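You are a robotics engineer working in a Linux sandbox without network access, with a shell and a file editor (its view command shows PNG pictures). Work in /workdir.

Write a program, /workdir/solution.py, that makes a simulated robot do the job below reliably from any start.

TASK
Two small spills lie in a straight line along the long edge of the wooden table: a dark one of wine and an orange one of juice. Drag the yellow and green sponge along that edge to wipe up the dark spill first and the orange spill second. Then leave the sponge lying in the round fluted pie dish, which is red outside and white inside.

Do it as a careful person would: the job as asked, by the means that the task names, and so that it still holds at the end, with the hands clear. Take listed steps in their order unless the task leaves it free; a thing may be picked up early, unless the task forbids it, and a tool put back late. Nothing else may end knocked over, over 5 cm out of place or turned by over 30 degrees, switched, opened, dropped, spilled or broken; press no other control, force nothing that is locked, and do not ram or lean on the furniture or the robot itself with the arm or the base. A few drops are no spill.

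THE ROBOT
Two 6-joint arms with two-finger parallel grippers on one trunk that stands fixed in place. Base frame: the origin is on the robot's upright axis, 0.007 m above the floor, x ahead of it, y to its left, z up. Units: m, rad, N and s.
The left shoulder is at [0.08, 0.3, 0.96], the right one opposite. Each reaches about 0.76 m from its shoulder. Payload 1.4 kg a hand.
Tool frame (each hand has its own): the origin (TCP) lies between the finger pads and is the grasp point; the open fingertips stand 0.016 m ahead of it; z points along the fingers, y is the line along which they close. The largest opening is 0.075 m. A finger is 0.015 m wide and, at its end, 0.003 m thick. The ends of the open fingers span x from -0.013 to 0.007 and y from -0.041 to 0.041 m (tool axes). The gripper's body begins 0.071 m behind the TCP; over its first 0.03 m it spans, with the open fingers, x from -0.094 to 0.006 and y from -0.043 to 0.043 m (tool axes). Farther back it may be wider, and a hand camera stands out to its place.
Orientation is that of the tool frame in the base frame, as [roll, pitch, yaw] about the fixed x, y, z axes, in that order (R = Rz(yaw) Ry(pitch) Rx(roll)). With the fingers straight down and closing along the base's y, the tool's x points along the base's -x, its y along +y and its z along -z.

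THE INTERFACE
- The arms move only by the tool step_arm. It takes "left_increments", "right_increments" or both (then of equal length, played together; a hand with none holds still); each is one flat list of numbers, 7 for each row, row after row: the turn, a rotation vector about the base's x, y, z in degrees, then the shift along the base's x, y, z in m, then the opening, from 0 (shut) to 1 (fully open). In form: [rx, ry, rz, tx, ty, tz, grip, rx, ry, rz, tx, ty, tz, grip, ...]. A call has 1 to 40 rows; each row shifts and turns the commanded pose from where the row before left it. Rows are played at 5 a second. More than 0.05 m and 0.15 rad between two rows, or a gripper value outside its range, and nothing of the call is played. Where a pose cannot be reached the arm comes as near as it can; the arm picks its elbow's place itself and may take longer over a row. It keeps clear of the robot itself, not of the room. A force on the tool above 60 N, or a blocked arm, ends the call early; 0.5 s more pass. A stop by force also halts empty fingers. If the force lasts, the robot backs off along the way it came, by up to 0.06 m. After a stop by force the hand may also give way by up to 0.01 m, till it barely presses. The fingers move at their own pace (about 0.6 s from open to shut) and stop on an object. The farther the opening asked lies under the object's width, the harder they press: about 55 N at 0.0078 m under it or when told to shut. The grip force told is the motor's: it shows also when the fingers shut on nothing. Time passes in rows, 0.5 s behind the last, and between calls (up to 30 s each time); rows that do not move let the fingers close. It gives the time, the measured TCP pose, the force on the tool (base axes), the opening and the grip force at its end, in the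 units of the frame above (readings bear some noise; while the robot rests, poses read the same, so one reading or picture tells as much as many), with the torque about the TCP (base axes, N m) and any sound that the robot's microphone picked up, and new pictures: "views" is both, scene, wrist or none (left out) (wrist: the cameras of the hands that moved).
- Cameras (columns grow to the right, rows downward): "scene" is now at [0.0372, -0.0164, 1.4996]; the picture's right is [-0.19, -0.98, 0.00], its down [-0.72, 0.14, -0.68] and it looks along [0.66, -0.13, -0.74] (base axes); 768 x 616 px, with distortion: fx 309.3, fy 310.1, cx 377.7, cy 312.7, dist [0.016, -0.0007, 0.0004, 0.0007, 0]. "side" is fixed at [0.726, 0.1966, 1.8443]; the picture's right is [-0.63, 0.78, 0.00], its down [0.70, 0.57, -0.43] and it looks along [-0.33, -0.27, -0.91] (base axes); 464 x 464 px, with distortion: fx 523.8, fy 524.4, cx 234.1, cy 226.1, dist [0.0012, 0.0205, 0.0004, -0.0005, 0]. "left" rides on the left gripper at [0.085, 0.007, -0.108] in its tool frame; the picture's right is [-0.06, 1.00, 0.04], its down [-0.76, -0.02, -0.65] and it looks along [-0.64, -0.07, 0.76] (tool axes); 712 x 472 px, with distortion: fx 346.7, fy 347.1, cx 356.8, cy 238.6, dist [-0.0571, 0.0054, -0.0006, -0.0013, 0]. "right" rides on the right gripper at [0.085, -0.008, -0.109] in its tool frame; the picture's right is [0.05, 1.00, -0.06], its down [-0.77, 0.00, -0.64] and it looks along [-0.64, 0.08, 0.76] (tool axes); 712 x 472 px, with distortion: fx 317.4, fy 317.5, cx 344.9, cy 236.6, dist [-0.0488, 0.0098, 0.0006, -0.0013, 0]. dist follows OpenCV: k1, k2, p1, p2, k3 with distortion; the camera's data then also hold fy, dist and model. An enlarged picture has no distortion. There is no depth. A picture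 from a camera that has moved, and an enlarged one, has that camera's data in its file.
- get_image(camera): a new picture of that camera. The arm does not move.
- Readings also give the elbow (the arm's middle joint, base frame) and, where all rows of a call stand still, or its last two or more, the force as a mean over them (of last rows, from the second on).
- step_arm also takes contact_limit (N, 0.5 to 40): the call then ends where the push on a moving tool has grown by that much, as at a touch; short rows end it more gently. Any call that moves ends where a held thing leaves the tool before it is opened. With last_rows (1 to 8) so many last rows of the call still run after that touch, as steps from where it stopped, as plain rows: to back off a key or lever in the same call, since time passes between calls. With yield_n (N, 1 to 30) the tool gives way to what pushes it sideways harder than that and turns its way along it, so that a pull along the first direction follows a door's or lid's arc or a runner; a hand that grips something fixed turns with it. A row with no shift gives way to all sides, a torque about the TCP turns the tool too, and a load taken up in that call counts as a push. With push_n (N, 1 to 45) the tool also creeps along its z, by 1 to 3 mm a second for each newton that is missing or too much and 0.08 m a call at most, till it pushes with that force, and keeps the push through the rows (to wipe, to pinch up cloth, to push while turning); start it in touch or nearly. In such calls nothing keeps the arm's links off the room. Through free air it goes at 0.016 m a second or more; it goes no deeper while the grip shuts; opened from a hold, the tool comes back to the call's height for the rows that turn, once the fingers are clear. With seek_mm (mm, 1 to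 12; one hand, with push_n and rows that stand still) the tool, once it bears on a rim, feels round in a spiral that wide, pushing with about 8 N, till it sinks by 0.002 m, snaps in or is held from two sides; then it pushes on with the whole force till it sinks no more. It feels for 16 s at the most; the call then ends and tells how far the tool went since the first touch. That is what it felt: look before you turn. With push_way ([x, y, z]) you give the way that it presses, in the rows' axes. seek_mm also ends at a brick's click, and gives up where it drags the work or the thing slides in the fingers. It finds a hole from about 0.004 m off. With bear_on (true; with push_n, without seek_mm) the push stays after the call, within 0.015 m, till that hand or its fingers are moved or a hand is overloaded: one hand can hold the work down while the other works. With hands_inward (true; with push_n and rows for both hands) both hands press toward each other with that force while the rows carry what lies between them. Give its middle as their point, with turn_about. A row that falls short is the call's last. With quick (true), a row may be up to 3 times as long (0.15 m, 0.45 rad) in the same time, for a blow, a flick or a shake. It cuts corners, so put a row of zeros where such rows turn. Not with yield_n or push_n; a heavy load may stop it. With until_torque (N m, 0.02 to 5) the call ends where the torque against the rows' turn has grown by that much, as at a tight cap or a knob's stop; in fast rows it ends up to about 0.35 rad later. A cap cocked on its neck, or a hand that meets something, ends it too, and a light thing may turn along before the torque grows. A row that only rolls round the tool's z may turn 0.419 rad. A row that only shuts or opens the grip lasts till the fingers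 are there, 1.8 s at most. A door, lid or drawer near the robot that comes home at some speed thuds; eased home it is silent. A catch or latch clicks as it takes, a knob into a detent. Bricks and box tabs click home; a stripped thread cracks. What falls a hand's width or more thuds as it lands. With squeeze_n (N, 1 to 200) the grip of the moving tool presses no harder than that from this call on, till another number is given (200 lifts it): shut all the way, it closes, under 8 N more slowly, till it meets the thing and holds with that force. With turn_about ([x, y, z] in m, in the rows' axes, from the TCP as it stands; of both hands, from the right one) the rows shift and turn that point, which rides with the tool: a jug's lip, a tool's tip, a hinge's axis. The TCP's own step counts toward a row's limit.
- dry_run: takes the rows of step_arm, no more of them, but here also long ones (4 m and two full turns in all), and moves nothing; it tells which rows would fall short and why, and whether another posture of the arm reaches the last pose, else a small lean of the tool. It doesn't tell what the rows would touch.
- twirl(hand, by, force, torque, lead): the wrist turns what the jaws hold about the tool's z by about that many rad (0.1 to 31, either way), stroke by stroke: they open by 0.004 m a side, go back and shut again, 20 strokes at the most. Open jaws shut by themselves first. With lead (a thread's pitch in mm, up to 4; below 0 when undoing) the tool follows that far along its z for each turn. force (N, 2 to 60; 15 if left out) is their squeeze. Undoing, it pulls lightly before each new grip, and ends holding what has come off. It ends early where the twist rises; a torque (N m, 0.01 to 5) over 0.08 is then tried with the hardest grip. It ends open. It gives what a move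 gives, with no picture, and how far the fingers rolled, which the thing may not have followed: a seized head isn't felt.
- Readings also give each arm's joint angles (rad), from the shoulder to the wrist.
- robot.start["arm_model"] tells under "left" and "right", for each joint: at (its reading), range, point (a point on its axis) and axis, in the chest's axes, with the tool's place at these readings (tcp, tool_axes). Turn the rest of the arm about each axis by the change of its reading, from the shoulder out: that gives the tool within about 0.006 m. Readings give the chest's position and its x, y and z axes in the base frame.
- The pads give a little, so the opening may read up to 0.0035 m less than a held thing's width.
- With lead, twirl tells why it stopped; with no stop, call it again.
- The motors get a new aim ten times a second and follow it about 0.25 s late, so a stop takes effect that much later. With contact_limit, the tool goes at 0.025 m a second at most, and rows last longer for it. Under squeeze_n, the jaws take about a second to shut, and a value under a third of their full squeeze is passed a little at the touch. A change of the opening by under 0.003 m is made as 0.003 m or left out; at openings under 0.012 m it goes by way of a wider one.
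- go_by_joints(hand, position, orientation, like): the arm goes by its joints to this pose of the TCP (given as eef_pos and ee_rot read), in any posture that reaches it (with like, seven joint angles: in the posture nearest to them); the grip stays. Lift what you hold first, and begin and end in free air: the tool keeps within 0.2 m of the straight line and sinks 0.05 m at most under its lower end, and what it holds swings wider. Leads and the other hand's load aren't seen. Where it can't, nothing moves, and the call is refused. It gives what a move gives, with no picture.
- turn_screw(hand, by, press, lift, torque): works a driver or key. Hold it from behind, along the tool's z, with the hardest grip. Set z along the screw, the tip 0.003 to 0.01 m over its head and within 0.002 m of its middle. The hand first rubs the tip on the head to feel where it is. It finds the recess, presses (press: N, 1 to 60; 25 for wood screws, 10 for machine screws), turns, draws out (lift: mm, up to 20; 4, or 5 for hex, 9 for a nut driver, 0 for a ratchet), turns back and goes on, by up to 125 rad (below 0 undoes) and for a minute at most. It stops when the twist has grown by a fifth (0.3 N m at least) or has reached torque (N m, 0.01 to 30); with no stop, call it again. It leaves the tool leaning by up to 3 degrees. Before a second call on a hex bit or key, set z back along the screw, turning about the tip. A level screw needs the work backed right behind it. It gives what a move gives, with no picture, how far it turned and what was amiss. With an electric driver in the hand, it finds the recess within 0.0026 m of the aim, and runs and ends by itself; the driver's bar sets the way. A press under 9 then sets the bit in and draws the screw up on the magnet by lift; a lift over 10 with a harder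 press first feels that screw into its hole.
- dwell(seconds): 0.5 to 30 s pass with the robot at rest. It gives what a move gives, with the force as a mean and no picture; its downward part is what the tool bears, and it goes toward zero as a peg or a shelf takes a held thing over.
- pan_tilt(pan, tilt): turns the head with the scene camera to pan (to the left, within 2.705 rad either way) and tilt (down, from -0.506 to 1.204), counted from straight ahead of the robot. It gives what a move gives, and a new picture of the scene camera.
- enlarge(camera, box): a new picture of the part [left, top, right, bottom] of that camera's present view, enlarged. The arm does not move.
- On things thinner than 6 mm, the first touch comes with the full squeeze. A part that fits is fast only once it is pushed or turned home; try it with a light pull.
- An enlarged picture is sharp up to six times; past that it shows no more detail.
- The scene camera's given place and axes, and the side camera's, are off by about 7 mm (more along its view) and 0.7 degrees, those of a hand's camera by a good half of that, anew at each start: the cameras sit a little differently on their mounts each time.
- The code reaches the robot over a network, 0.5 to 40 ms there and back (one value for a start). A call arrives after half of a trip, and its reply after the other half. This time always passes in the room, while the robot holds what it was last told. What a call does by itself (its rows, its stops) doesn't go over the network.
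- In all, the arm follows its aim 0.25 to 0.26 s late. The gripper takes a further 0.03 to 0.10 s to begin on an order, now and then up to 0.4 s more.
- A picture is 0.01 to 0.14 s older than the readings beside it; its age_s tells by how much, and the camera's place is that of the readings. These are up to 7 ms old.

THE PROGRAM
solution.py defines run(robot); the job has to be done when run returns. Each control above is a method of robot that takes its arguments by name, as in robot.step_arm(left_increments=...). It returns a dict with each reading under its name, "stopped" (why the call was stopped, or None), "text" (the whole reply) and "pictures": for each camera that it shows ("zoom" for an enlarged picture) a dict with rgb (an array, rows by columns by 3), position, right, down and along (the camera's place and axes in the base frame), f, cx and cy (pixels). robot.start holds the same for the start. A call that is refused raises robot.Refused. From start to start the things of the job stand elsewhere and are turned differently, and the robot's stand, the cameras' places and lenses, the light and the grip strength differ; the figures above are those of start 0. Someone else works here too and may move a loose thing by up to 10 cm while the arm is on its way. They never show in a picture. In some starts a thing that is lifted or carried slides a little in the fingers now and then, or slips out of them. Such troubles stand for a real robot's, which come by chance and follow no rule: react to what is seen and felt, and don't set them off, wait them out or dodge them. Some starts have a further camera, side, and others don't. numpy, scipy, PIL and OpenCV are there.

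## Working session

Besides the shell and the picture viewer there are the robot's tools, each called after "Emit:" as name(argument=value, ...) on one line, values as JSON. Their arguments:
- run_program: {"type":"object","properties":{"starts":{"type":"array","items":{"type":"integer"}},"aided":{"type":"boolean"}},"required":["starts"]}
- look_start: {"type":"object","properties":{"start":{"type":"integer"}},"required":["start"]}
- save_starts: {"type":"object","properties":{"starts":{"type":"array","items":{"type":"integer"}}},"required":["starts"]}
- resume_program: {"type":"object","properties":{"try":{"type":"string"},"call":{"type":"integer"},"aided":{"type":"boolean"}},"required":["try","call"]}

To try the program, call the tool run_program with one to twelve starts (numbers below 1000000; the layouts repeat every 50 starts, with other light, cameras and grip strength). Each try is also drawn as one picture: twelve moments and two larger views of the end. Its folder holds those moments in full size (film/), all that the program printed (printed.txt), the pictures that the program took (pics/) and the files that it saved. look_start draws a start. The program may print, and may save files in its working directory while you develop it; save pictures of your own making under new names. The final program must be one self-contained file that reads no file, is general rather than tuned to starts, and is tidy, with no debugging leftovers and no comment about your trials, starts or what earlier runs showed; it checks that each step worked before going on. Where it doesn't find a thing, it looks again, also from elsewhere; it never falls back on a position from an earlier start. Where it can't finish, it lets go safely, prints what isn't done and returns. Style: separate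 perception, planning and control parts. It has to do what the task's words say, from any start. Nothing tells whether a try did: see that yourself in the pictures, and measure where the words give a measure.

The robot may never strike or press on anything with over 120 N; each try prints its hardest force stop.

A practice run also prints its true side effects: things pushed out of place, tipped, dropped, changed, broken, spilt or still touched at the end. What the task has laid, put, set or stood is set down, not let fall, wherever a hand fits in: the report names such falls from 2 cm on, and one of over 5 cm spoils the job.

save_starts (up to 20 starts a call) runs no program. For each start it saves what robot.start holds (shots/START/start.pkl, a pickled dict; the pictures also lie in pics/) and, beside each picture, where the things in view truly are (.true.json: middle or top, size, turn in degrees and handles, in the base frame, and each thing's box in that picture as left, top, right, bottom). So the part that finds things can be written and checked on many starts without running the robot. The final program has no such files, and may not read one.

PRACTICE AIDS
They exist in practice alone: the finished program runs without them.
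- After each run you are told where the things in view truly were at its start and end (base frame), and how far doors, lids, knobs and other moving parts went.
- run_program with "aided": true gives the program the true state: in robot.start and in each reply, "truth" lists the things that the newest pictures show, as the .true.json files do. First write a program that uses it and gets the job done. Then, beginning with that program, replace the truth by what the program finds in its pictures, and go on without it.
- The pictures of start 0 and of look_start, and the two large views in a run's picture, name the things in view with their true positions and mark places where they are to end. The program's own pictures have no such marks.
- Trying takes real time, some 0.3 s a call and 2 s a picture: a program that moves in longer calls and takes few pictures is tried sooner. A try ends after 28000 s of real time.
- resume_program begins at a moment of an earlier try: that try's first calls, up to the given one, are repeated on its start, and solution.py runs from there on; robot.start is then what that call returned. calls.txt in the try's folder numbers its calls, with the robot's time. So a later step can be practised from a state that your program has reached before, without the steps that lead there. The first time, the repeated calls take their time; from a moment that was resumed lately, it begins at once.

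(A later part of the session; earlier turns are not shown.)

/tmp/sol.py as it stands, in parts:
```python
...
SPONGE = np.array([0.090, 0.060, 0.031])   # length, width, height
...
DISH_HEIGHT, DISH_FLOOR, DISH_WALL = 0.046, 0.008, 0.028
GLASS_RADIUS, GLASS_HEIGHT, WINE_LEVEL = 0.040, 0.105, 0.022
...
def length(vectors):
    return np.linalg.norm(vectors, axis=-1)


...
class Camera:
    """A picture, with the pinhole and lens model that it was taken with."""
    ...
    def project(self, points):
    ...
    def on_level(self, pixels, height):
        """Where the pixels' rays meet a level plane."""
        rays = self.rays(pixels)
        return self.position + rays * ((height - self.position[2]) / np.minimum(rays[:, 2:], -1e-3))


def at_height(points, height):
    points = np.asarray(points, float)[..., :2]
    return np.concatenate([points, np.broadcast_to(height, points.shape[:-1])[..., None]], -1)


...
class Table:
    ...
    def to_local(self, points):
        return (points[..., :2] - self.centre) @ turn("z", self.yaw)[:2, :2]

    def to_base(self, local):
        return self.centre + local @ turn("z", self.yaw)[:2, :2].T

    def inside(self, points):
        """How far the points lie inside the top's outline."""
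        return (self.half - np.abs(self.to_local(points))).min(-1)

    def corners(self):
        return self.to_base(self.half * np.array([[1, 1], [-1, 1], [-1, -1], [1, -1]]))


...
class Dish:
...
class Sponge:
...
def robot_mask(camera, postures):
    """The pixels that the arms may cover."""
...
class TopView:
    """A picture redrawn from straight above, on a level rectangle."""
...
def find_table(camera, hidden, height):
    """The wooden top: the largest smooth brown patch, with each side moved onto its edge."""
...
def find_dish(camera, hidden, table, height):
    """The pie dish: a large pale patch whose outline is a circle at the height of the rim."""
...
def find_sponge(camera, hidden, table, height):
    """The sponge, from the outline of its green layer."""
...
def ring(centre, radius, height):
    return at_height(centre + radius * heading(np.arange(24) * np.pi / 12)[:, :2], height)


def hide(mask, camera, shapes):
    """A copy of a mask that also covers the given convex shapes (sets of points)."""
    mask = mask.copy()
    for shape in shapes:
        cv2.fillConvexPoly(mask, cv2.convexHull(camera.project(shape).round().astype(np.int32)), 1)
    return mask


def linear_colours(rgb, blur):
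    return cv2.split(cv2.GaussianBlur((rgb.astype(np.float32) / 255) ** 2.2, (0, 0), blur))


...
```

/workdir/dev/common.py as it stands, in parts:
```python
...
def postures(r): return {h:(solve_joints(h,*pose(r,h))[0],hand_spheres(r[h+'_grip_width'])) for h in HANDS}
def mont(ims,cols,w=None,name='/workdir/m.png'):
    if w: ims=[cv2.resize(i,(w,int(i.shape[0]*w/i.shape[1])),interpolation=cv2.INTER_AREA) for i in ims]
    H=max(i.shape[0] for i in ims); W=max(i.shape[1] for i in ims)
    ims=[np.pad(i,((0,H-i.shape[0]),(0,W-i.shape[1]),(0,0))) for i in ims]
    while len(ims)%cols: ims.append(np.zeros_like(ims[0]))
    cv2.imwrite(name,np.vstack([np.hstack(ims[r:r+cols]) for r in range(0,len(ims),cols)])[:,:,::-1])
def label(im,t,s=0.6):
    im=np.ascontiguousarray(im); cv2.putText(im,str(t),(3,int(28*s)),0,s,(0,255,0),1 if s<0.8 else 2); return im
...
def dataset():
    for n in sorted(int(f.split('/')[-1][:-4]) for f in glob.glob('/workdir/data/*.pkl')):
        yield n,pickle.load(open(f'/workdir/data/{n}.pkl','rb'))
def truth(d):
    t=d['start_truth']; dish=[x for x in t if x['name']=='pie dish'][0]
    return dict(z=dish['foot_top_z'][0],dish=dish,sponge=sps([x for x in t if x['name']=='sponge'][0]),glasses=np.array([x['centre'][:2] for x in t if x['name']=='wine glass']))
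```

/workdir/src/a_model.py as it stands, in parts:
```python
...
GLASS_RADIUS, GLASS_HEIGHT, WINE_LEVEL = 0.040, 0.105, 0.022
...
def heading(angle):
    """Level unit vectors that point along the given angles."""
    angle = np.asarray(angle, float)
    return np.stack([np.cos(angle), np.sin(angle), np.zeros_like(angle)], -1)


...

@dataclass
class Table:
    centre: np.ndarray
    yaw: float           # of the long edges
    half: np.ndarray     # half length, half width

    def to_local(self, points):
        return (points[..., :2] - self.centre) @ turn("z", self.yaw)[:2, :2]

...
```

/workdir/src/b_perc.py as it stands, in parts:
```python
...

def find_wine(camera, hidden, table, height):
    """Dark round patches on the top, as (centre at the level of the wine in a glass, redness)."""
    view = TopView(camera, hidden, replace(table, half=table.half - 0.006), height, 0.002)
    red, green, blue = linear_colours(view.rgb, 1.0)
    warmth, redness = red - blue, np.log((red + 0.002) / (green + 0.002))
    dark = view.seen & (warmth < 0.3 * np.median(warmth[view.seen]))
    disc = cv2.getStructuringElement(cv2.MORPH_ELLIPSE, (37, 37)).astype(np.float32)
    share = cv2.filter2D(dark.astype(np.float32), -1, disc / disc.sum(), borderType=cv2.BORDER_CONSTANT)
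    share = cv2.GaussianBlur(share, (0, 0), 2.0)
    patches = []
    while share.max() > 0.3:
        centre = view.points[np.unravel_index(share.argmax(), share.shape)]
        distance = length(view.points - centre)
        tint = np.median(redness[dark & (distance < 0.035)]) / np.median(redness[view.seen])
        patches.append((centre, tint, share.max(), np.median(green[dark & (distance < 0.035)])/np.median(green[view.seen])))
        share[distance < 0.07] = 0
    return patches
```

View /workdir/m.png

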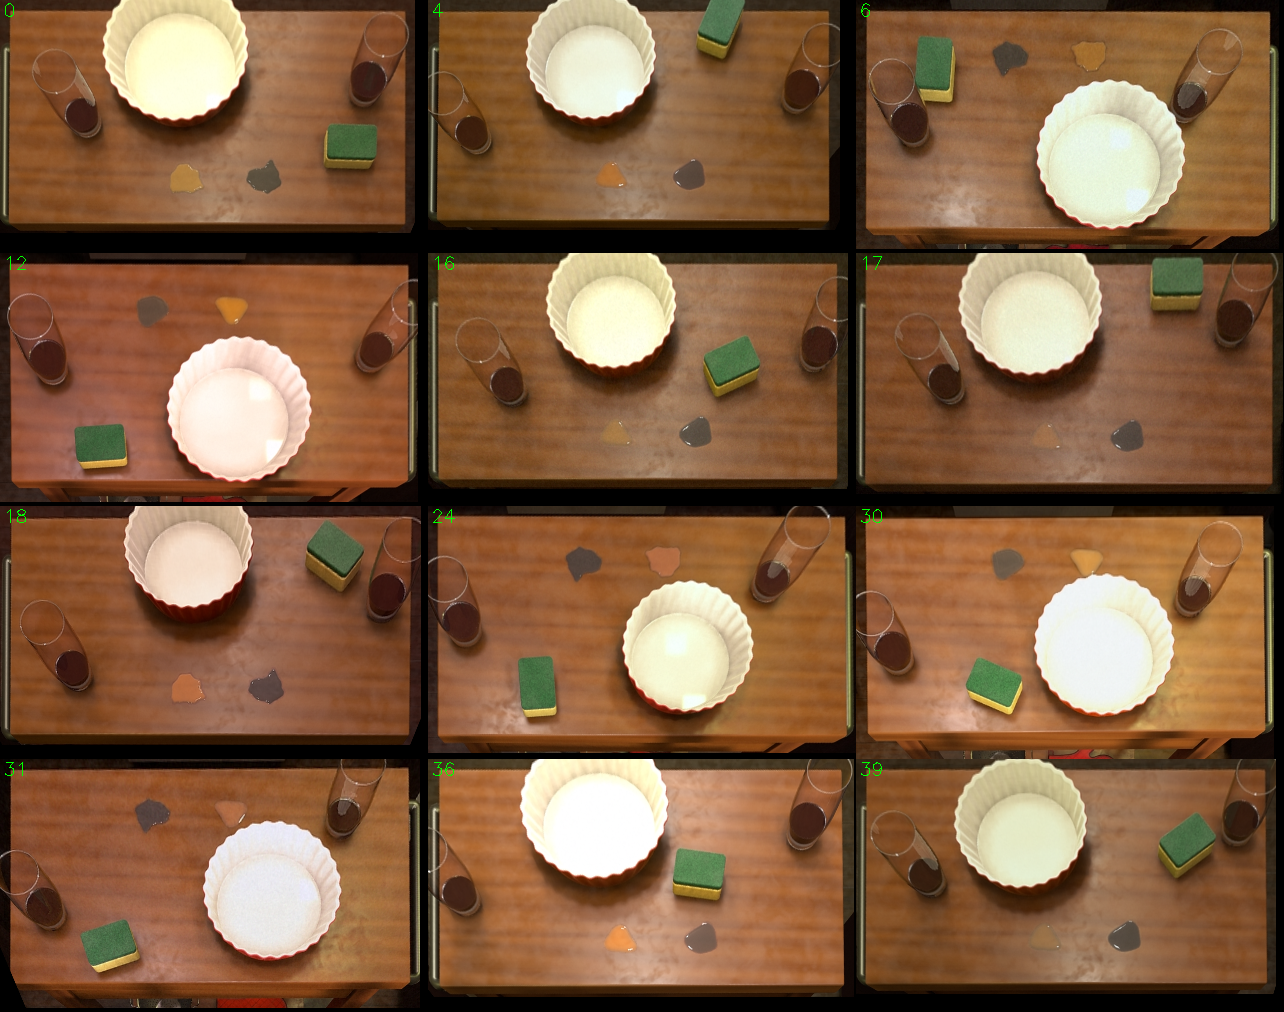

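```bash
cd /workdir && cat > dev/cache.py <<'E'
from common import *
out={}
for n,d in dataset():
    t=truth(d); z=t['z']; P=postures(d['scene'])
    c=Camera(d['scene']['pictures']['scene']); T=find_table(c,robot_mask(c,P),z)
    c=Camera(d['table']['pictures']['zoom']); m=robot_mask(c,P); D=find_dish(c,m,T,z); S=find_sponge(c,m,T,z)
    out[n]=dict(pic=d['table']['pictures']['zoom'],m=m,T=(T.centre,T.yaw,T.half),D=(D.centre,D.radius),S=(S.centre,S.yaw),t=t)
pickle.dump(out,open('/workdir/dev/cache.pkl','wb'))
E
python3 dev/cache.py
cat >> dev/common.py <<'E'
def cached():
    for n,o in pickle.load(open('/workdir/dev/cache.pkl','rb')).items():
        yield n,Camera(o['pic']),o['m'],Table(*o['T']),Dish(*o['D']),Sponge(*o['S']),o['t']
E
cat > dev/t10.py <<'E'
from common import *
def find_glasses(camera, hidden, table, height, thr):
    view = TopView(camera, hidden, replace(table, half=table.half - 0.002), height+WINE_LEVEL, 0.002)
    red, green, blue = linear_colours(view.rgb, 1.0)
    on=table.inside(camera.on_level(camera.project(at_height(view.points,height+WINE_LEVEL)),height)).reshape(red.shape)>0.006
    seen=view.seen&on
    dark = seen & (green < thr * np.median(green[seen])) & (red>1.6*green)
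    disc = cv2.getStructuringElement(cv2.MORPH_ELLIPSE, (35, 35)).astype(np.float32)
    share = cv2.filter2D(dark.astype(np.float32), -1, disc / disc.sum(), borderType=cv2.BORDER_CONSTANT)
    share = cv2.GaussianBlur(share, (0, 0), 1.5)
    out=[]
    while share.max() > 0.2:
        centre = view.points[np.unravel_index(share.argmax(), share.shape)]
        out.append((centre,share.max()))
        share[length(view.points - centre) < 0.075] = 0
    return out,view,dark
ims=[]
for n,c,m,T,D,S,t in cached():
    z=t['z']; off=S.centre-t['sponge'][0][:2]
    sc=Table(S.centre,S.yaw,SPONGE[:2]/2+0.006).corners()
    m2=hide(m,c,[np.r_[ring(D.centre,D.radius+0.005,z),ring(D.centre,D.radius+0.005,z+DISH_HEIGHT)],np.r_[at_height(sc,z),at_height(sc,z+0.031)]])
    o=''
    for thr in (0.25,0.35):
        G,v,dark=find_glasses(c,m2,T,z,thr)
        for q,sh in G:
            e=q-off-t['glasses']; e=e[length(e).argmin()]
            o+=f" {(e*1000).round().astype(int)} {sh:.2f}"
        o+='   ||'
    print(n,o)
    for g in t['glasses']:
        vv=TopView(c,m2,Table(g+off,T.yaw,np.array([.075,.11])),z+WINE_LEVEL,0.0013); ims.append(label((255*(vv.rgb[:,::-1]/255)**0.7).astype(np.uint8),n,0.4))
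mont(ims,15)
E
python3 dev/t10.py
```

```text
0  [0 0] 0.92 [-4 -9] 0.76   || [-2  0] 0.95 [-6 -7] 0.83 [-78   8] 0.25   ||
1  [ 2 -2] 0.91 [ 0 15] 0.86 [  79 -296] 0.20   || [ 0 -2] 0.93 [ 0 15] 0.91 [-75 -10] 0.26 [  77 -296] 0.25   ||
4  [5 3] 0.92 [  1 -18] 0.75   || [5 3] 0.95 [  1 -16] 0.82 [-70  12] 0.21   ||
5  [ 4 -3] 0.94 [-12  -4] 0.79 [-69  15] 0.25   || [ 4 -3] 0.97 [-14  -2] 0.85 [-69  15] 0.35   ||
6  [1 0] 0.95 [-4  0] 0.42   || [-1  0] 0.97 [-6  0] 0.51   ||
9  [1 0] 0.95 [-21 -14] 0.78   || [1 0] 0.97 [-23 -16] 0.85 [-74   5] 0.20   ||
10  [1 0] 0.89 [1 2] 0.82   || [-1  2] 0.91 [1 2] 0.87 [-77  -6] 0.22   ||
11  [2 2] 0.95 [-4 -8] 0.83 [-72  15] 0.21   || [2 2] 0.97 [ -4 -10] 0.88 [-72  15] 0.27   ||
12  [2 0] 0.94 [-9  9] 0.79   || [2 0] 0.96 [-9  9] 0.84   ||
13  [ 3 -1] 0.93 [-5 -2] 0.85   || [ 1 -1] 0.94 [-7  0] 0.89 [-74  -6] 0.22 [-20 324] 0.22   ||
14  [ 2 -1] 0.94 [-9  1] 0.84   || [ 2 -1] 0.96 [-9  1] 0.89 [-69 292] 0.22   ||
15  [0 3] 0.94 [7 2] 0.85   || [-2  3] 0.96 [7 4] 0.89 [-78   0] 0.27 [-41 295] 0.20   ||
16  [-1  2] 0.92 [-2 -6] 0.81   || [-1  2] 0.94 [-4 -6] 0.87 [-77   3] 0.24   ||
17  [-1 -2] 0.96 [-10   4] 0.80   || [-3 -2] 0.98 [-12   6] 0.86 [-78   8] 0.25   ||
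18  [0 0] 0.97 [-7 -4] 0.86 [-73  15] 0.24   || [0 0] 0.98 [-7 -4] 0.90 [-76   3] 0.34 [  61 -281] 0.25   ||
19  [3 0] 0.88 [-12   1] 0.83   || [-1  2] 0.90 [-12   1] 0.88   ||
20  [3 0] 0.94 [-8 -3] 0.80   || [1 0] 0.97 [-8 -3] 0.86 [-73  14] 0.22   ||
21  [2 0] 0.94 [ 0 -1] 0.87   || [ 0 -1] 0.96 [ 0 -1] 0.92 [-75 -10] 0.20   ||
22  [2 1] 0.90 [-5 -5] 0.81   || [ 2 -1] 0.94 [-5 -5] 0.86   ||
23  [3 0] 0.91 [-7 -6] 0.81   || [1 0] 0.94 [-7 -6] 0.87 [-75   7] 0.25   ||
24  [5 2] 0.95 [-8 -5] 0.64   || [3 4] 0.97 [-8 -5] 0.71 [-68 -21] 0.21   ||
25  [ 0 -1] 0.94 [ -5 -16] 0.81 [-75   7] 0.20   || [-2 -1] 0.97 [ -5 -14] 0.87 [-77   7] 0.24   ||
26  [ 2 -3] 0.96 [-6 11] 0.87 [-72  13] 0.24   || [ 0 -5] 0.98 [-6 13] 0.92 [-74  11] 0.36   ||
27  [ 1 -1] 0.95 [-8 -7] 0.84   || [2 1] 0.98 [-8 -7] 0.88 [-73  -5] 0.21   ||
28  [-2  2] 0.88 [-1 -3] 0.81   || [-2  4] 0.90 [-1 -3] 0.86 [-78   6] 0.24   ||
29  [0 2] 0.95 [1 2] 0.85   || [-2  0] 0.97 [1 2] 0.89   ||
30  [ 1 -1] 0.93 [-10   6] 0.56 [-287   46] 0.28 [-159 -123] 0.22   || [ 1 -1] 0.96 [-22   7] 0.66 [-287   56] 0.33 [-157 -121] 0.29   ||
31  [ 2 -1] 0.93 [-20   2] 0.62 [-336  -74] 0.28 [-156    3] 0.21   || [ 0 -1] 0.96 [-24   3] 0.72 [-335  -78] 0.31 [-155    1] 0.26 [-134 -222] 0.25   ||
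32  [ 6 -2] 0.94 [-19 -10] 0.80   || [ 4 -2] 0.96 [-23 -12] 0.88 [-72   3] 0.28   ||
33  [ 3 -2] 0.95 [-4  7] 0.85   || [ 1 -2] 0.97 [-4  7] 0.90 [-75  -5] 0.26   ||
34  [ 1 -1] 0.94 [-5  3] 0.88   || [ 1 -1] 0.96 [-5  3] 0.92 [-75  -2] 0.27 [-97 241] 0.21   ||
35  [ 0 -1] 0.95 [0 0] 0.86   || [-2 -1] 0.97 [0 0] 0.91   ||
36  [-2 -1] 0.94 [3 1] 0.85   || [-2 -1] 0.97 [1 1] 0.91 [-78  -4] 0.21   ||
37  [1 0] 0.96 [-4 -2] 0.87   || [-1  0] 0.97 [-4 -2] 0.91 [-77  -6] 0.22   ||
38  [1 3] 0.93 [ 0 -9] 0.76   || [-1  3] 0.96 [-2 -7] 0.83 [-72  30] 0.21   ||
39  [-2  1] 0.92 [-13  -9] 0.76   || [-2  1] 0.95 [-17 -12] 0.85 [-72  27] 0.22   ||
52  [ 7 -1] 0.95 [-8  9] 0.87 [-67  10] 0.26   || [ 7 -1] 0.97 [-8  9] 0.91 [-69   0] 0.38   ||
53  [-2 -2] 0.93 [-1  1] 0.82   || [-2 -2] 0.96 [-5 -1] 0.88 [-78   2] 0.22   ||
56  [0 1] 0.93 [-19   8] 0.46   || [0 1] 0.96 [-17   8] 0.56   ||
57  [-1  4] 0.94 [ 3 -8] 0.83 [-76  15] 0.23   || [-3  4] 0.97 [ 3 -8] 0.89 [-78  15] 0.30   ||
58  [1 1] 0.97 [-10   1] 0.87 [-72  22] 0.24   || [1 1] 0.98 [-12   1] 0.92 [-72  22] 0.32   ||
74  [3 0] 0.94 [-5 -6] 0.74   || [1 2] 0.97 [-7 -6] 0.80   ||
80  [ 2 -4] 0.92 [-17   7] 0.60   || [ 2 -4] 0.95 [-19   7] 0.67   ||
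81  [2 0] 0.94 [-8 -5] 0.65   || [0 0] 0.97 [-21  -3] 0.72   ||
```

View /workdir/m.png

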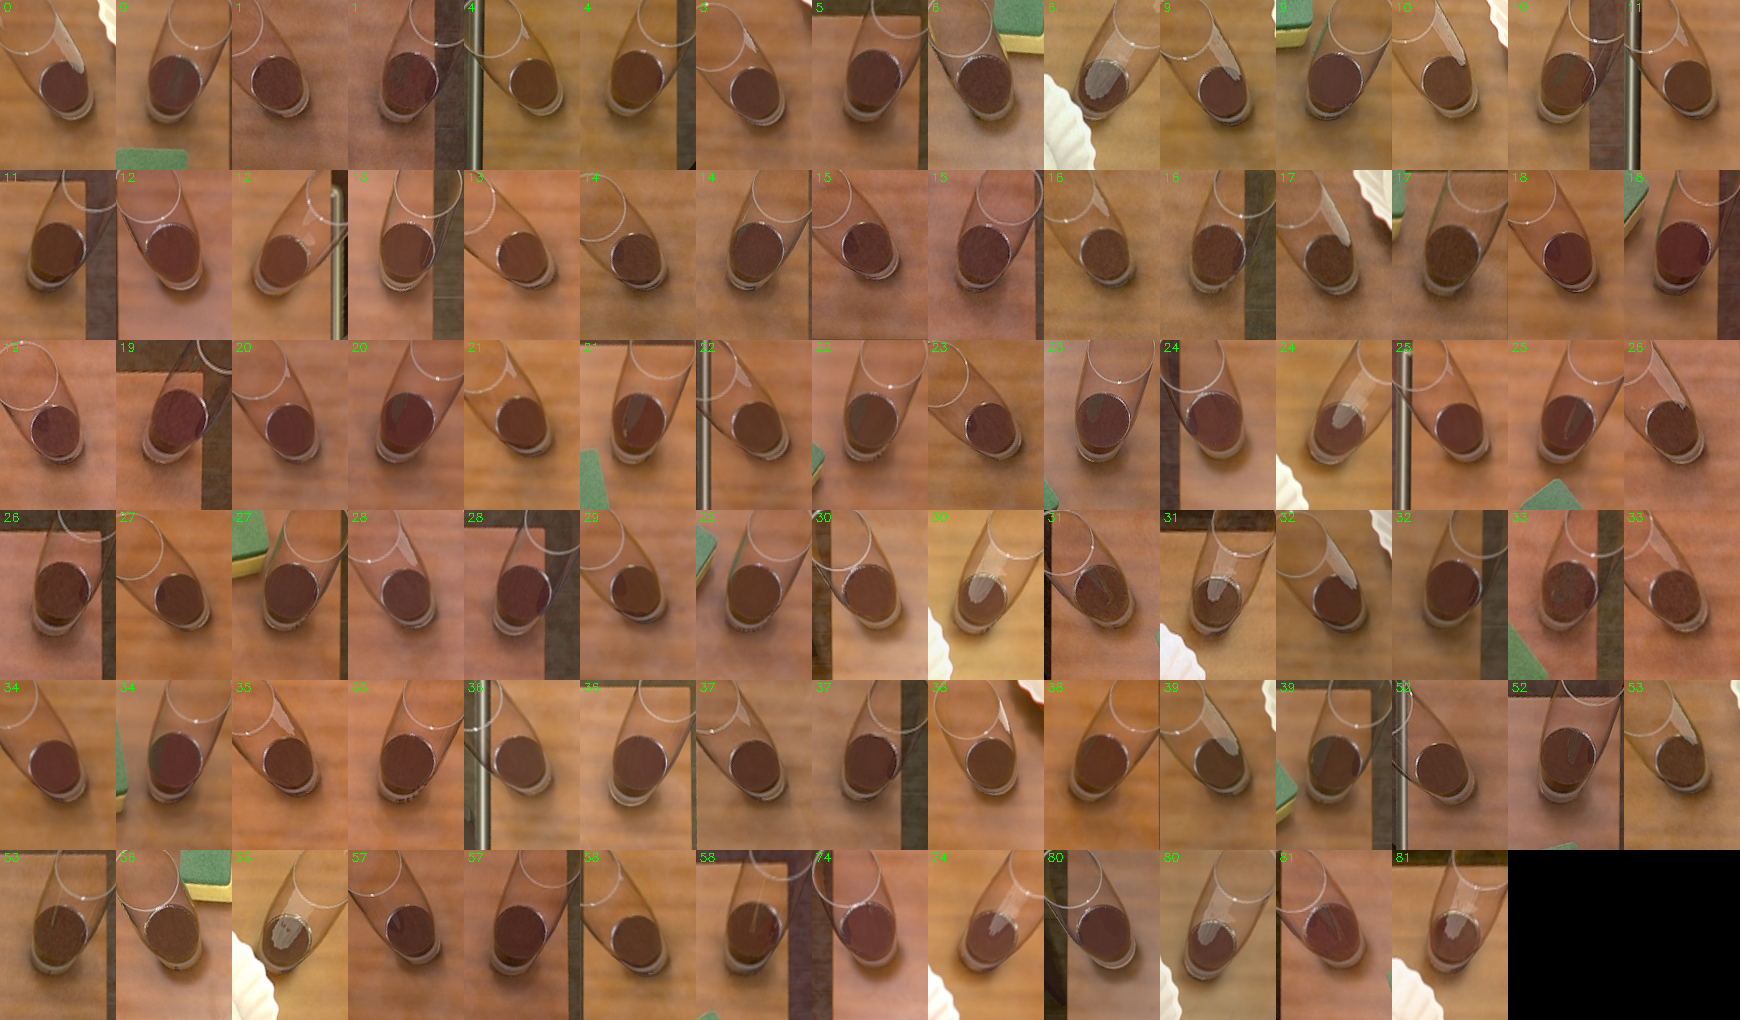

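```bash
cd /workdir && cat > dev/t11.py <<'E'
from common import *
def wood_level(values, seen, reach):
    padded = np.pad(np.where(seen, values, np.inf), ((0, 0), (reach, reach)), constant_values=np.inf)
    windows = np.sort(np.lib.stride_tricks.sliding_window_view(padded, 2 * reach + 1, axis=1)[..., ::4], -1)
    level = np.take_along_axis(windows, np.isfinite(windows).sum(-1, keepdims=True) // 2, -1)[..., 0]
    return np.where(np.isfinite(level), level, values)
def things_mask(m,c,D,S,G,z):
    sc=Table(S.centre,S.yaw,SPONGE[:2]/2+0.006).corners()
    return hide(m,c,[np.r_[ring(D.centre,D.radius-0.01,z),ring(D.centre,D.radius+0.004,z+DISH_HEIGHT)],np.r_[at_height(sc,z),at_height(sc,z+0.031)]]+[np.r_[ring(g,0.05,z),ring(g,0.05,z+0.105)] for g in G])
if __name__=='__main__':
  ims=[]
  for n,c,m,T,D,S,t in cached():
    z=t['z']; off=S.centre-t['sponge'][0][:2]
    m2=things_mask(m,c,D,S,t['glasses']+off,z)
    v=TopView(c,m2,replace(T,half=T.half-0.01),z,0.002)
    r,g,b=linear_colours(v.rgb,1.0)
    w=np.maximum(r-b,0.003)
    F=[np.log(w),(g-b)/w,np.log(b+0.003)]
    F=np.stack([f-wood_level(f,v.seen,52) for f in F],-1)
    sd=1.48*np.median(np.abs(F[v.seen]),0)
    Z=F/sd*v.seen[...,None]
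    im=np.clip(128+Z*14,0,255).astype(np.uint8)
    opp=T.to_local(D.centre)[1]>0
    im=im[:90] if opp else im[-90:]
    print(n,sd.round(3))
    ims.append(label(im[:,::-1][:,80:-80],n,0.4))
  mont(ims,7)
E
python3 dev/t11.py | head -20
```

```text
0 [0.047 0.009 0.185]
1 [0.05  0.008 0.146]
4 [0.039 0.008 0.195]
5 [0.043 0.005 0.152]
6 [0.045 0.012 0.184]
9 [0.047 0.014 0.154]
10 [0.044 0.007 0.173]
11 [0.043 0.006 0.18 ]
12 [0.046 0.006 0.171]
13 [0.039 0.005 0.164]
14 [0.045 0.007 0.204]
15 [0.045 0.008 0.189]
16 [0.046 0.01  0.15 ]
17 [0.042 0.009 0.13 ]
18 [0.039 0.004 0.162]
19 [0.039 0.005 0.184]
20 [0.04  0.004 0.167]
21 [0.047 0.006 0.163]
22 [0.046 0.004 0.153]
23 [0.048 0.006 0.183]
```

View /workdir/m.png

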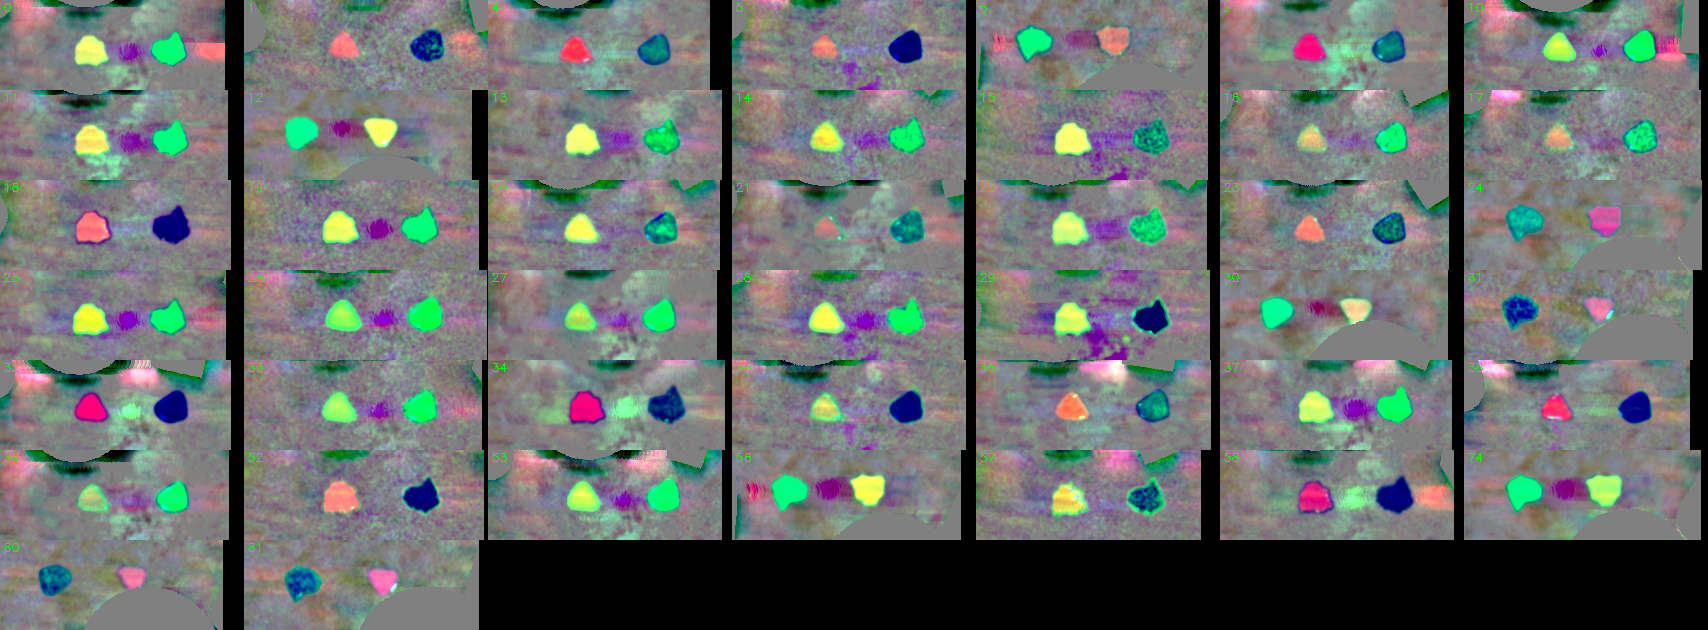

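```bash
cd /workdir && cat > dev/t12.py <<'E'
from t11 import *
ims=[]
ds=dict((n,d) for n,d in dataset() if n in (21,5,17,39,80,16))
for n,c,m,T,D,S,t in cached():
    if n not in ds: continue
    z=t['z']
    s=-np.sign(T.to_local(D.centre)[1])
    A=Table(T.to_base(np.array([-s*0.04,s*0.123])),T.yaw,np.array([0.17,0.07]))
    c2=Camera(ds[n]['spills']['pictures']['zoom'])
    for cc in (c,c2):
        v=TopView(cc,m*0,A,z,0.0008); ims.append(label(v.rgb[:,::-1],n))
    l=np.log(v.rgb.astype(np.float32)+5)
    l=cv2.GaussianBlur(l,(0,0),1.5)
    e=np.sqrt((np.gradient(l,axis=0)**2+np.gradient(l,axis=1)**2)[...,:2].sum(-1))
    e=np.clip(e/np.median(e)*30,0,255).astype(np.uint8)
    ims.append(np.dstack([e]*3)[:,::-1])
mont(ims,3)
E
python3 dev/t12.py
```

```text
(no output)
```

View /workdir/m.png

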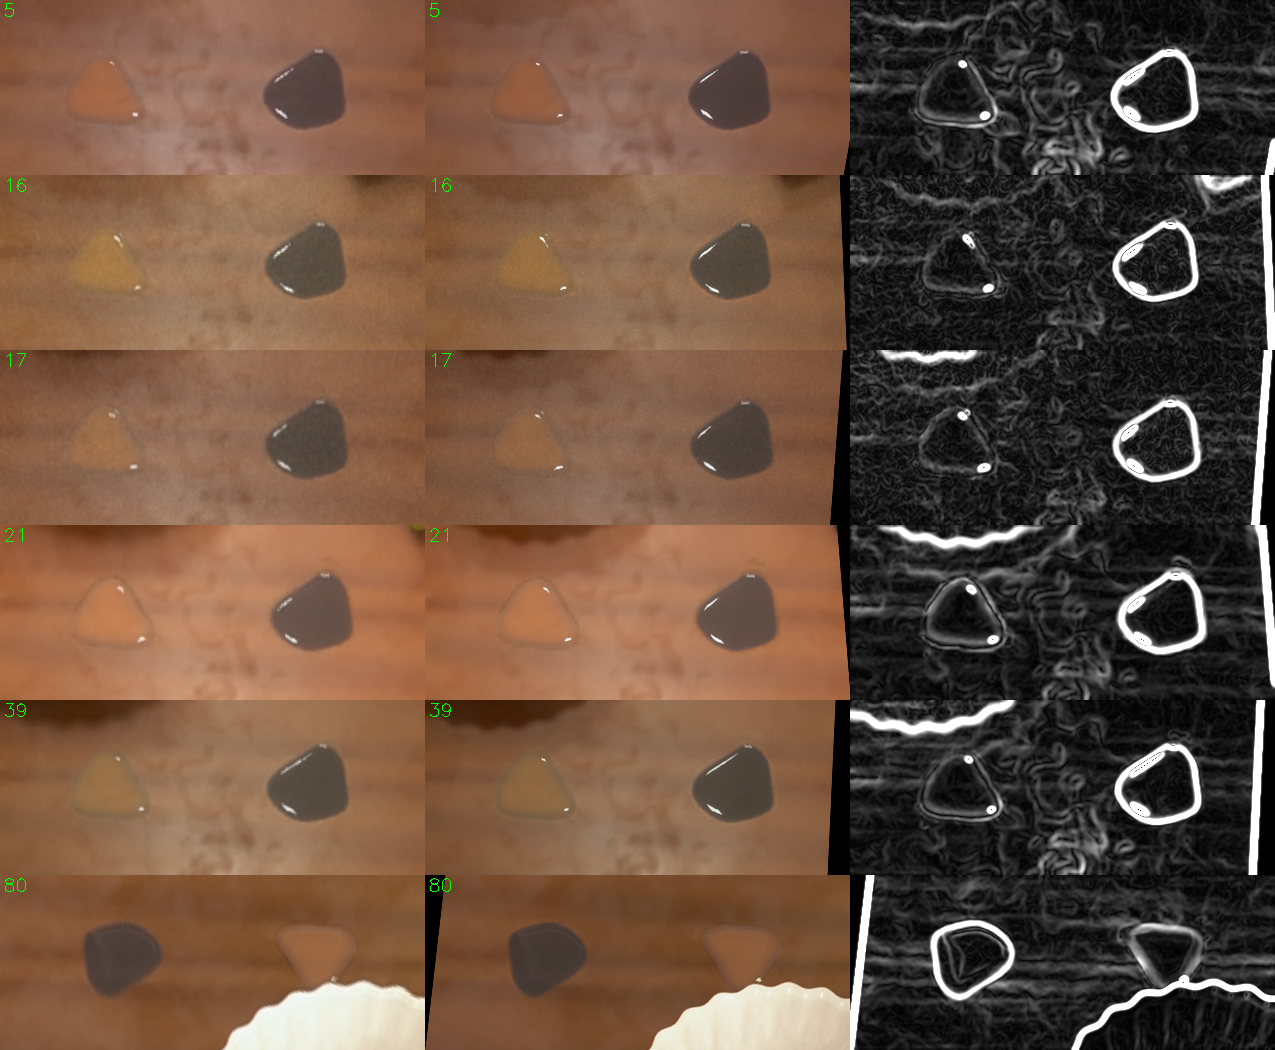

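```bash
cd /workdir && python3 - <<'E'
s=open('src/b_perc.py').read()
i=s.index('def find_wine(')
s=s[:i]+'''def wood_level(values, seen, step):
    """The median of what is seen within 0.13 m along the grain."""
    reach = round(0.13 / step)
    padded = np.pad(np.where(seen, values, np.inf), ((0, 0), (reach, reach)), constant_values=np.inf)
    windows = np.sort(np.lib.stride_tricks.sliding_window_view(padded, 2 * reach + 1, axis=1)[..., ::3], -1)
    level = np.take_along_axis(windows, np.isfinite(windows).sum(-1, keepdims=True) // 2, -1)[..., 0]
    return np.where(np.isfinite(level), level, values)


def find_glasses(camera, hidden, table, height):
    """The centres of the glasses, from the dark red discs of the wine in them."""
    view = TopView(camera, hidden, table, height + WINE_LEVEL, 0.002)
    red, green, _ = linear_colours(view.rgb, 1.0)
    wine = view.seen & (green < 0.3 * wood_level(green, view.seen, view.step)) & (red > 1.8 * green)
    disc = cv2.getStructuringElement(cv2.MORPH_ELLIPSE, (33, 33)).astype(np.float32)
    share = cv2.filter2D(wine.astype(np.float32), -1, disc / disc.sum(), borderType=cv2.BORDER_CONSTANT)
    share = cv2.GaussianBlur(share, (0, 0), 1.5)
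    centres = []
    while share.max() > 0.1:
        centres.append((view.points[np.unravel_index(share.argmax(), share.shape)],share.max()))
        share[length(view.points - centres[-1][0]) < 2 * GLASS_RADIUS] = 0
    return centres


class Stains:
    """How far each spot of the top departs from the wood in warmth and in yellowness.

    Both are differences between colour channels, so that the white sheen drops out, and both
    are given in units of the wood's own scatter.
    """

    def __init__(self, camera, hidden, table, height, known=()):
        self.view = view = TopView(camera, hidden, replace(table, half=table.half - 0.01), height, 0.002)
        red, green, blue = linear_colours(view.rgb, 0.8)
        dry = view.seen.copy()
        for spill in known:
            dry &= length(view.points - spill.centre) > spill.half.max() + 0.005
        warm, yellow = (wood_level(channel - blue, dry, view.step) for channel in (red, green))
        warm = np.maximum(warm, 1e-3)
        warmth = (red - blue) / warm
        colour = np.stack([warmth - 1, (green - blue - yellow * warmth) / warm], -1)
        self.colour = colour / (1.48 * np.median(np.abs(colour[dry]), 0))

    def find(self, allowed, tints):
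        """The best closed outline round a patch of one of the tints, centred on an allowed spot."""
        view = self.view
        centres = 2 * np.argwhere((allowed & view.seen)[::2, ::2])
        spokes = heading(np.arange(24) * np.pi / 12)[:, None, :2] * np.arange(0.008, 0.05, view.step)[:, None]
        cells = (centres[:, None, None] + spokes / view.step).round().astype(int)
        rows, columns = np.moveaxis(np.clip(cells, 0, np.array(view.seen.shape) - 1), -1, 0)
        seen = view.seen[rows, columns]
        best = None
        for tint in tints:
            profile = (self.colour @ tint)[rows, columns]
            drop = (profile[..., :-3] - profile[..., 3:]) * (seen[..., :-3] & seen[..., 3:])
            score = np.sort(drop.max(-1), -1)[:, 3:12].mean(-1)
            i = score.argmax()
            if best is None or score[i] > best[0]:
                rim = np.arange(24), drop[i].argmax(-1) + 2
                far = length(centres - centres[i]) * view.step > 0.05
                best = score[i], view.points[rows[i][rim], columns[i][rim]], tint, score[far].max()
        return best
'''
open('src/b_perc.py','w').write(s)
s=open('src/a_model.py').read()
s+='''

@dataclass
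class Spill:
    centre: np.ndarray
    half: np.ndarray     # half its extent along and across the table
    colour: np.ndarray   # its departure from the wood
'''
open('src/a_model.py','w').write(s)
E
cat > dev/t13.py <<'E'
from t11 import things_mask
from common import *
import time
ims=[]
for n,c,m,T,D,S,t in cached():
    z=t['z']; off=S.centre-t['sponge'][0][:2]
    t0=time.time()
    G=find_glasses(c,things_mask(m,c,D,S,[],z),T,z)
    o=' '.join(f'{g[1]:.2f}' for g in G)
    m2=things_mask(m,c,D,S,[g[0] for g in G if g[1]>0.3],z)
    st=Stains(c,m2,T,z); v=st.view
    a=st.find(st.colour[...,0]<-8,[np.array([-1.,0])])
    L=T.to_local(a[1]); dark=Spill(T.to_base((L.max(0)+L.min(0))/2),np.ptp(L,axis=0)/2,None)
    st=Stains(c,m2,T,z,[dark]); rel=np.abs(T.to_local(v.points)-T.to_local(dark.centre))
    b=st.find((rel[...,1]<0.025)&(rel[...,0]>0.08)&(rel[...,0]<0.35),heading(np.radians(np.arange(-90,91,30)))[:,:2])
    L2=T.to_local(b[1])
    print(n,o,f'| dark {a[0]:.1f} {a[3]:.1f} | orange {b[0]:.1f} {b[3]:.1f}',b[2].round(1),(np.ptp(L,axis=0)*1000).round(),(np.ptp(L2,axis=0)*1000).round(),((L2.max(0)+L2.min(0)-L.max(0)-L.min(0))*500).round(),f'{time.time()-t0:.1f}s')
    im=v.rgb.copy()
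    for x in (a,b): cv2.polylines(im,[((v.area.to_local(x[1])+v.area.half)/v.step).round().astype(np.int32)],True,(0,255,255))
    opp=T.to_local(D.centre)[1]>0
    im=im[:90] if opp else im[-90:]
    ims.append(label(im[:,::-1][:,80:-80],n,0.4))
mont(ims,7)
E
python3 dev/t13.py
```

```text
0 0.95 0.81 0.42 0.29 0.18 0.17 0.16 0.14 0.10 | dark 11.1 2.2 | orange 12.8 3.5 [0.5 0.9] [70. 66.] [64. 60.] [157.   1.] 0.2s
1 0.91 0.66 0.48 0.33 0.28 0.19 0.19 0.16 | dark 10.2 1.4 | orange 7.1 2.0 [1. 0.] [70. 64.] [60. 54.] [167.  -1.] 0.2s
4 0.94 0.81 0.34 0.28 0.26 0.26 0.25 0.15 | dark 12.0 1.9 | orange 11.6 1.2 [ 0.9 -0.5] [64. 62.] [58. 48.] [157.  -1.] 0.2s
5 0.95 0.87 0.39 0.29 0.28 0.25 0.25 0.20 0.19 0.18 0.13 | dark 11.9 1.9 | orange 5.1 1.3 [1. 0.] [68. 66.] [58. 48.] [159.  -1.] 0.2s
6 0.98 0.46 0.30 0.19 0.19 0.18 0.17 0.16 0.12 0.10 0.10 | dark 10.2 1.7 | orange 7.7 1.1 [1. 0.] [74. 72.] [66. 60.] [-158.   -4.] 0.2s
9 0.96 0.82 0.43 0.27 0.22 0.21 0.17 0.17 0.12 | dark 11.1 1.4 | orange 14.3 2.3 [ 0.5 -0.9] [66. 62.] [62. 48.] [160.  -1.] 0.2s
10 0.97 0.88 0.43 0.26 0.24 0.23 0.15 | dark 12.3 1.9 | orange 9.7 2.2 [0. 1.] [68. 64.] [68. 60.] [162.   2.] 0.2s
11 0.95 0.88 0.44 0.33 0.30 0.27 0.24 0.24 0.20 0.18 0.13 | dark 12.2 1.2 | orange 14.4 1.3 [0.9 0.5] [72. 60.] [64. 60.] [158.  -0.] 0.2s
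12 0.96 0.87 0.28 0.28 0.26 0.25 0.19 0.18 0.17 0.15 0.12 0.12 0.11 0.11 | dark 8.2 1.9 | orange 16.4 1.2 [0.5 0.9] [66. 64.] [64. 56.] [-159.   -2.] 0.2s
13 0.87 0.67 0.44 0.42 0.32 0.27 0.19 0.19 0.17 0.16 0.15 0.15 0.10 | dark 12.9 1.5 | orange 13.6 1.6 [0.5 0.9] [72. 70.] [64. 60.] [160.   5.] 0.2s
14 0.89 0.89 0.29 0.26 0.25 0.25 0.22 0.17 | dark 10.6 2.9 | orange 7.5 2.3 [0.5 0.9] [74. 58.] [64. 60.] [161.  -3.] 0.2s
15 0.95 0.90 0.44 0.36 0.31 0.30 0.22 0.17 0.10 | dark 10.4 1.2 | orange 23.9 2.2 [0.5 0.9] [72. 68.] [68. 62.] [156.   3.] 0.2s
16 0.91 0.86 0.39 0.20 0.16 0.14 | dark 11.7 1.8 | orange 4.7 1.8 [0.5 0.9] [68. 62.] [60. 52.] [160.  -1.] 0.2s
17 0.84 0.84 0.44 0.20 0.15 0.14 0.14 0.14 0.11 0.10 | dark 11.3 2.9 | orange 4.8 1.7 [0.9 0.5] [70. 64.] [60. 48.] [161.   0.] 0.2s
18 0.92 0.82 0.45 0.35 0.34 0.31 0.23 0.23 0.18 | dark 14.4 1.5 | orange 16.3 1.6 [0.9 0.5] [72. 58.] [64. 58.] [158.  -4.] 0.2s
19 0.95 0.89 0.35 0.34 0.31 0.29 0.28 0.22 0.22 0.20 0.19 0.18 0.17 | dark 12.1 2.3 | orange 24.9 2.3 [0.5 0.9] [72. 70.] [68. 60.] [158.  -1.] 0.2s
20 0.96 0.87 0.37 0.31 0.30 0.27 0.26 0.26 0.25 0.24 | dark 13.5 1.6 | orange 11.4 2.0 [0.5 0.9] [66. 64.] [60. 50.] [161.   3.] 0.2s
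21 0.97 0.92 0.43 0.22 0.22 0.21 0.19 0.19 0.19 | dark 11.3 1.0 | orange 4.5 1.5 [ 0.9 -0.5] [68. 64.] [50. 48.] [161.   2.] 0.2s
22 0.94 0.85 0.44 0.31 0.23 0.23 0.21 0.21 0.19 0.14 0.13 | dark 11.6 1.9 | orange 17.2 1.9 [0.5 0.9] [72. 66.] [66. 58.] [157.   2.] 0.2s
23 0.96 0.87 0.39 0.37 0.25 0.23 0.21 0.18 0.18 0.15 0.14 0.14 0.12 0.11 | dark 11.4 2.3 | orange 8.2 1.1 [1. 0.] [64. 64.] [56. 52.] [162.   0.] 0.2s
24 0.92 0.74 0.45 0.34 0.21 0.19 0.18 0.17 0.15 0.14 0.11 0.11 | dark 10.7 1.8 | orange 8.0 1.2 [ 0.9 -0.5] [74. 70.] [68. 58.] [-159.   -4.] 0.2s
25 0.97 0.87 0.37 0.33 0.30 0.27 0.26 0.26 0.24 0.18 0.13 | dark 12.9 1.4 | orange 23.1 2.4 [0.5 0.9] [72. 66.] [66. 58.] [155.   2.] 0.2s
26 0.91 0.84 0.45 0.30 0.25 0.23 0.22 0.19 0.19 0.13 0.12 0.12 | dark 11.2 2.0 | orange 14.7 2.3 [0. 1.] [68. 66.] [66. 60.] [165.   1.] 0.2s
27 0.89 0.79 0.43 0.36 0.29 0.26 0.22 0.19 0.17 0.10 | dark 11.4 0.7 | orange 4.6 1.7 [0. 1.] [66. 64.] [68. 60.] [157.   2.] 0.2s
28 0.89 0.87 0.44 0.28 0.24 0.23 0.23 0.22 0.20 0.14 | dark 13.1 3.0 | orange 16.6 2.2 [0.5 0.9] [72. 68.] [62. 62.] [161.   1.] 0.2s
29 0.90 0.69 0.37 0.33 0.28 0.23 0.23 0.23 0.20 0.19 | dark 13.2 2.2 | orange 13.7 2.2 [0.5 0.9] [74. 70.] [66. 60.] [158.   3.] 0.2s
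30 0.94 0.70 0.28 0.24 0.23 0.19 0.19 0.18 0.16 0.13 0.13 | dark 9.1 6.9 | orange 7.9 1.1 [0.9 0.5] [66. 64.] [62. 48.] [-158.   -6.] 0.2s
31 0.95 0.76 0.42 0.28 0.26 0.26 0.25 0.18 0.16 0.14 0.13 0.13 0.11 | dark 10.7 5.2 | orange 5.4 1.4 [1. 0.] [72. 70.] [54. 50.] [-157.   -2.] 0.2s
32 0.96 0.83 0.31 0.24 0.23 0.18 0.16 0.13 0.11 | dark 11.5 3.3 | orange 13.5 1.7 [ 0.5 -0.9] [66. 62.] [62. 50.] [158.  -4.] 0.2s
33 0.95 0.89 0.41 0.24 0.23 0.22 0.22 0.21 0.17 0.11 | dark 8.9 1.1 | orange 8.5 2.3 [0. 1.] [70. 66.] [66. 56.] [162.   3.] 0.2s
34 0.93 0.90 0.38 0.33 0.30 0.23 0.22 0.20 0.19 0.18 0.15 | dark 13.5 1.8 | orange 14.9 1.2 [ 0.9 -0.5] [72. 70.] [66. 58.] [161.   2.] 0.2s
35 0.98 0.90 0.42 0.29 0.26 0.24 0.24 0.23 0.17 0.10 | dark 11.7 2.3 | orange 5.3 1.6 [0.9 0.5] [68. 64.] [56. 50.] [160.  -1.] 0.2s
36 0.96 0.88 0.27 0.26 0.17 0.11 | dark 9.7 2.6 | orange 11.2 0.8 [1. 0.] [66. 62.] [62. 54.] [162.  -2.] 0.2s
37 0.95 0.91 0.25 0.23 0.20 0.11 0.10 | dark 10.0 2.2 | orange 13.0 2.1 [0.5 0.9] [72. 68.] [66. 58.] [157.   3.] 0.2s
38 0.93 0.87 0.40 0.30 0.30 0.30 0.25 0.17 0.17 0.16 0.15 0.15 0.14 | dark 12.5 2.9 | orange 10.6 1.2 [ 0.9 -0.5] [66. 64.] [60. 54.] [157.   1.] 0.2s
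39 0.77 0.43 0.39 0.29 0.22 0.16 0.13 | dark 12.3 2.3 | orange 3.7 1.8 [0. 1.] [68. 64.] [72. 56.] [156.   4.] 0.2s
52 0.98 0.90 0.44 0.33 0.27 0.26 0.24 0.23 0.19 0.18 0.16 0.14 0.11 | dark 11.7 1.5 | orange 18.0 2.8 [1. 0.] [74. 68.] [66. 60.] [160.   2.] 0.2s
53 0.96 0.87 0.34 0.22 0.21 0.17 0.16 0.12 0.11 | dark 11.1 2.5 | orange 10.0 2.3 [0. 1.] [68. 64.] [64. 58.] [162.   3.] 0.2s
56 0.96 0.54 0.29 0.27 0.25 0.21 0.19 0.17 0.16 0.11 | dark 10.2 1.3 | orange 14.5 1.4 [0.5 0.9] [72. 72.] [64. 62.] [-158.   -5.] 0.2s
57 0.96 0.89 0.28 0.26 0.25 0.23 0.22 0.21 0.14 0.13 | dark 10.7 2.3 | orange 9.1 1.5 [0.9 0.5] [70. 64.] [66. 58.] [156.   3.] 0.2s
58 0.97 0.92 0.46 0.30 0.28 0.23 0.23 0.22 0.16 0.14 | dark 10.8 1.2 | orange 9.3 2.7 [ 0.9 -0.5] [74. 62.] [66. 58.] [160.  -2.] 0.2s
74 0.94 0.83 0.36 0.25 0.22 0.19 0.18 0.17 0.15 0.14 0.12 0.11 | dark 9.6 1.6 | orange 9.6 1.2 [0.5 0.9] [72. 72.] [68. 58.] [-160.   -3.] 0.2s
80 0.95 0.72 0.26 0.26 0.26 0.22 0.20 0.19 0.16 0.12 | dark 11.9 1.1 | orange 5.8 1.0 [1. 0.] [64. 60.] [54. 42.] [-155.   -7.] 0.1s
81 0.96 0.76 0.45 0.26 0.26 0.26 0.25 0.22 0.17 0.15 0.11 0.11 0.11 | dark 11.6 1.7 | orange 7.0 1.3 [ 0.9 -0.5] [74. 70.] [60. 52.] [-161.   -3.] 0.2s
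```

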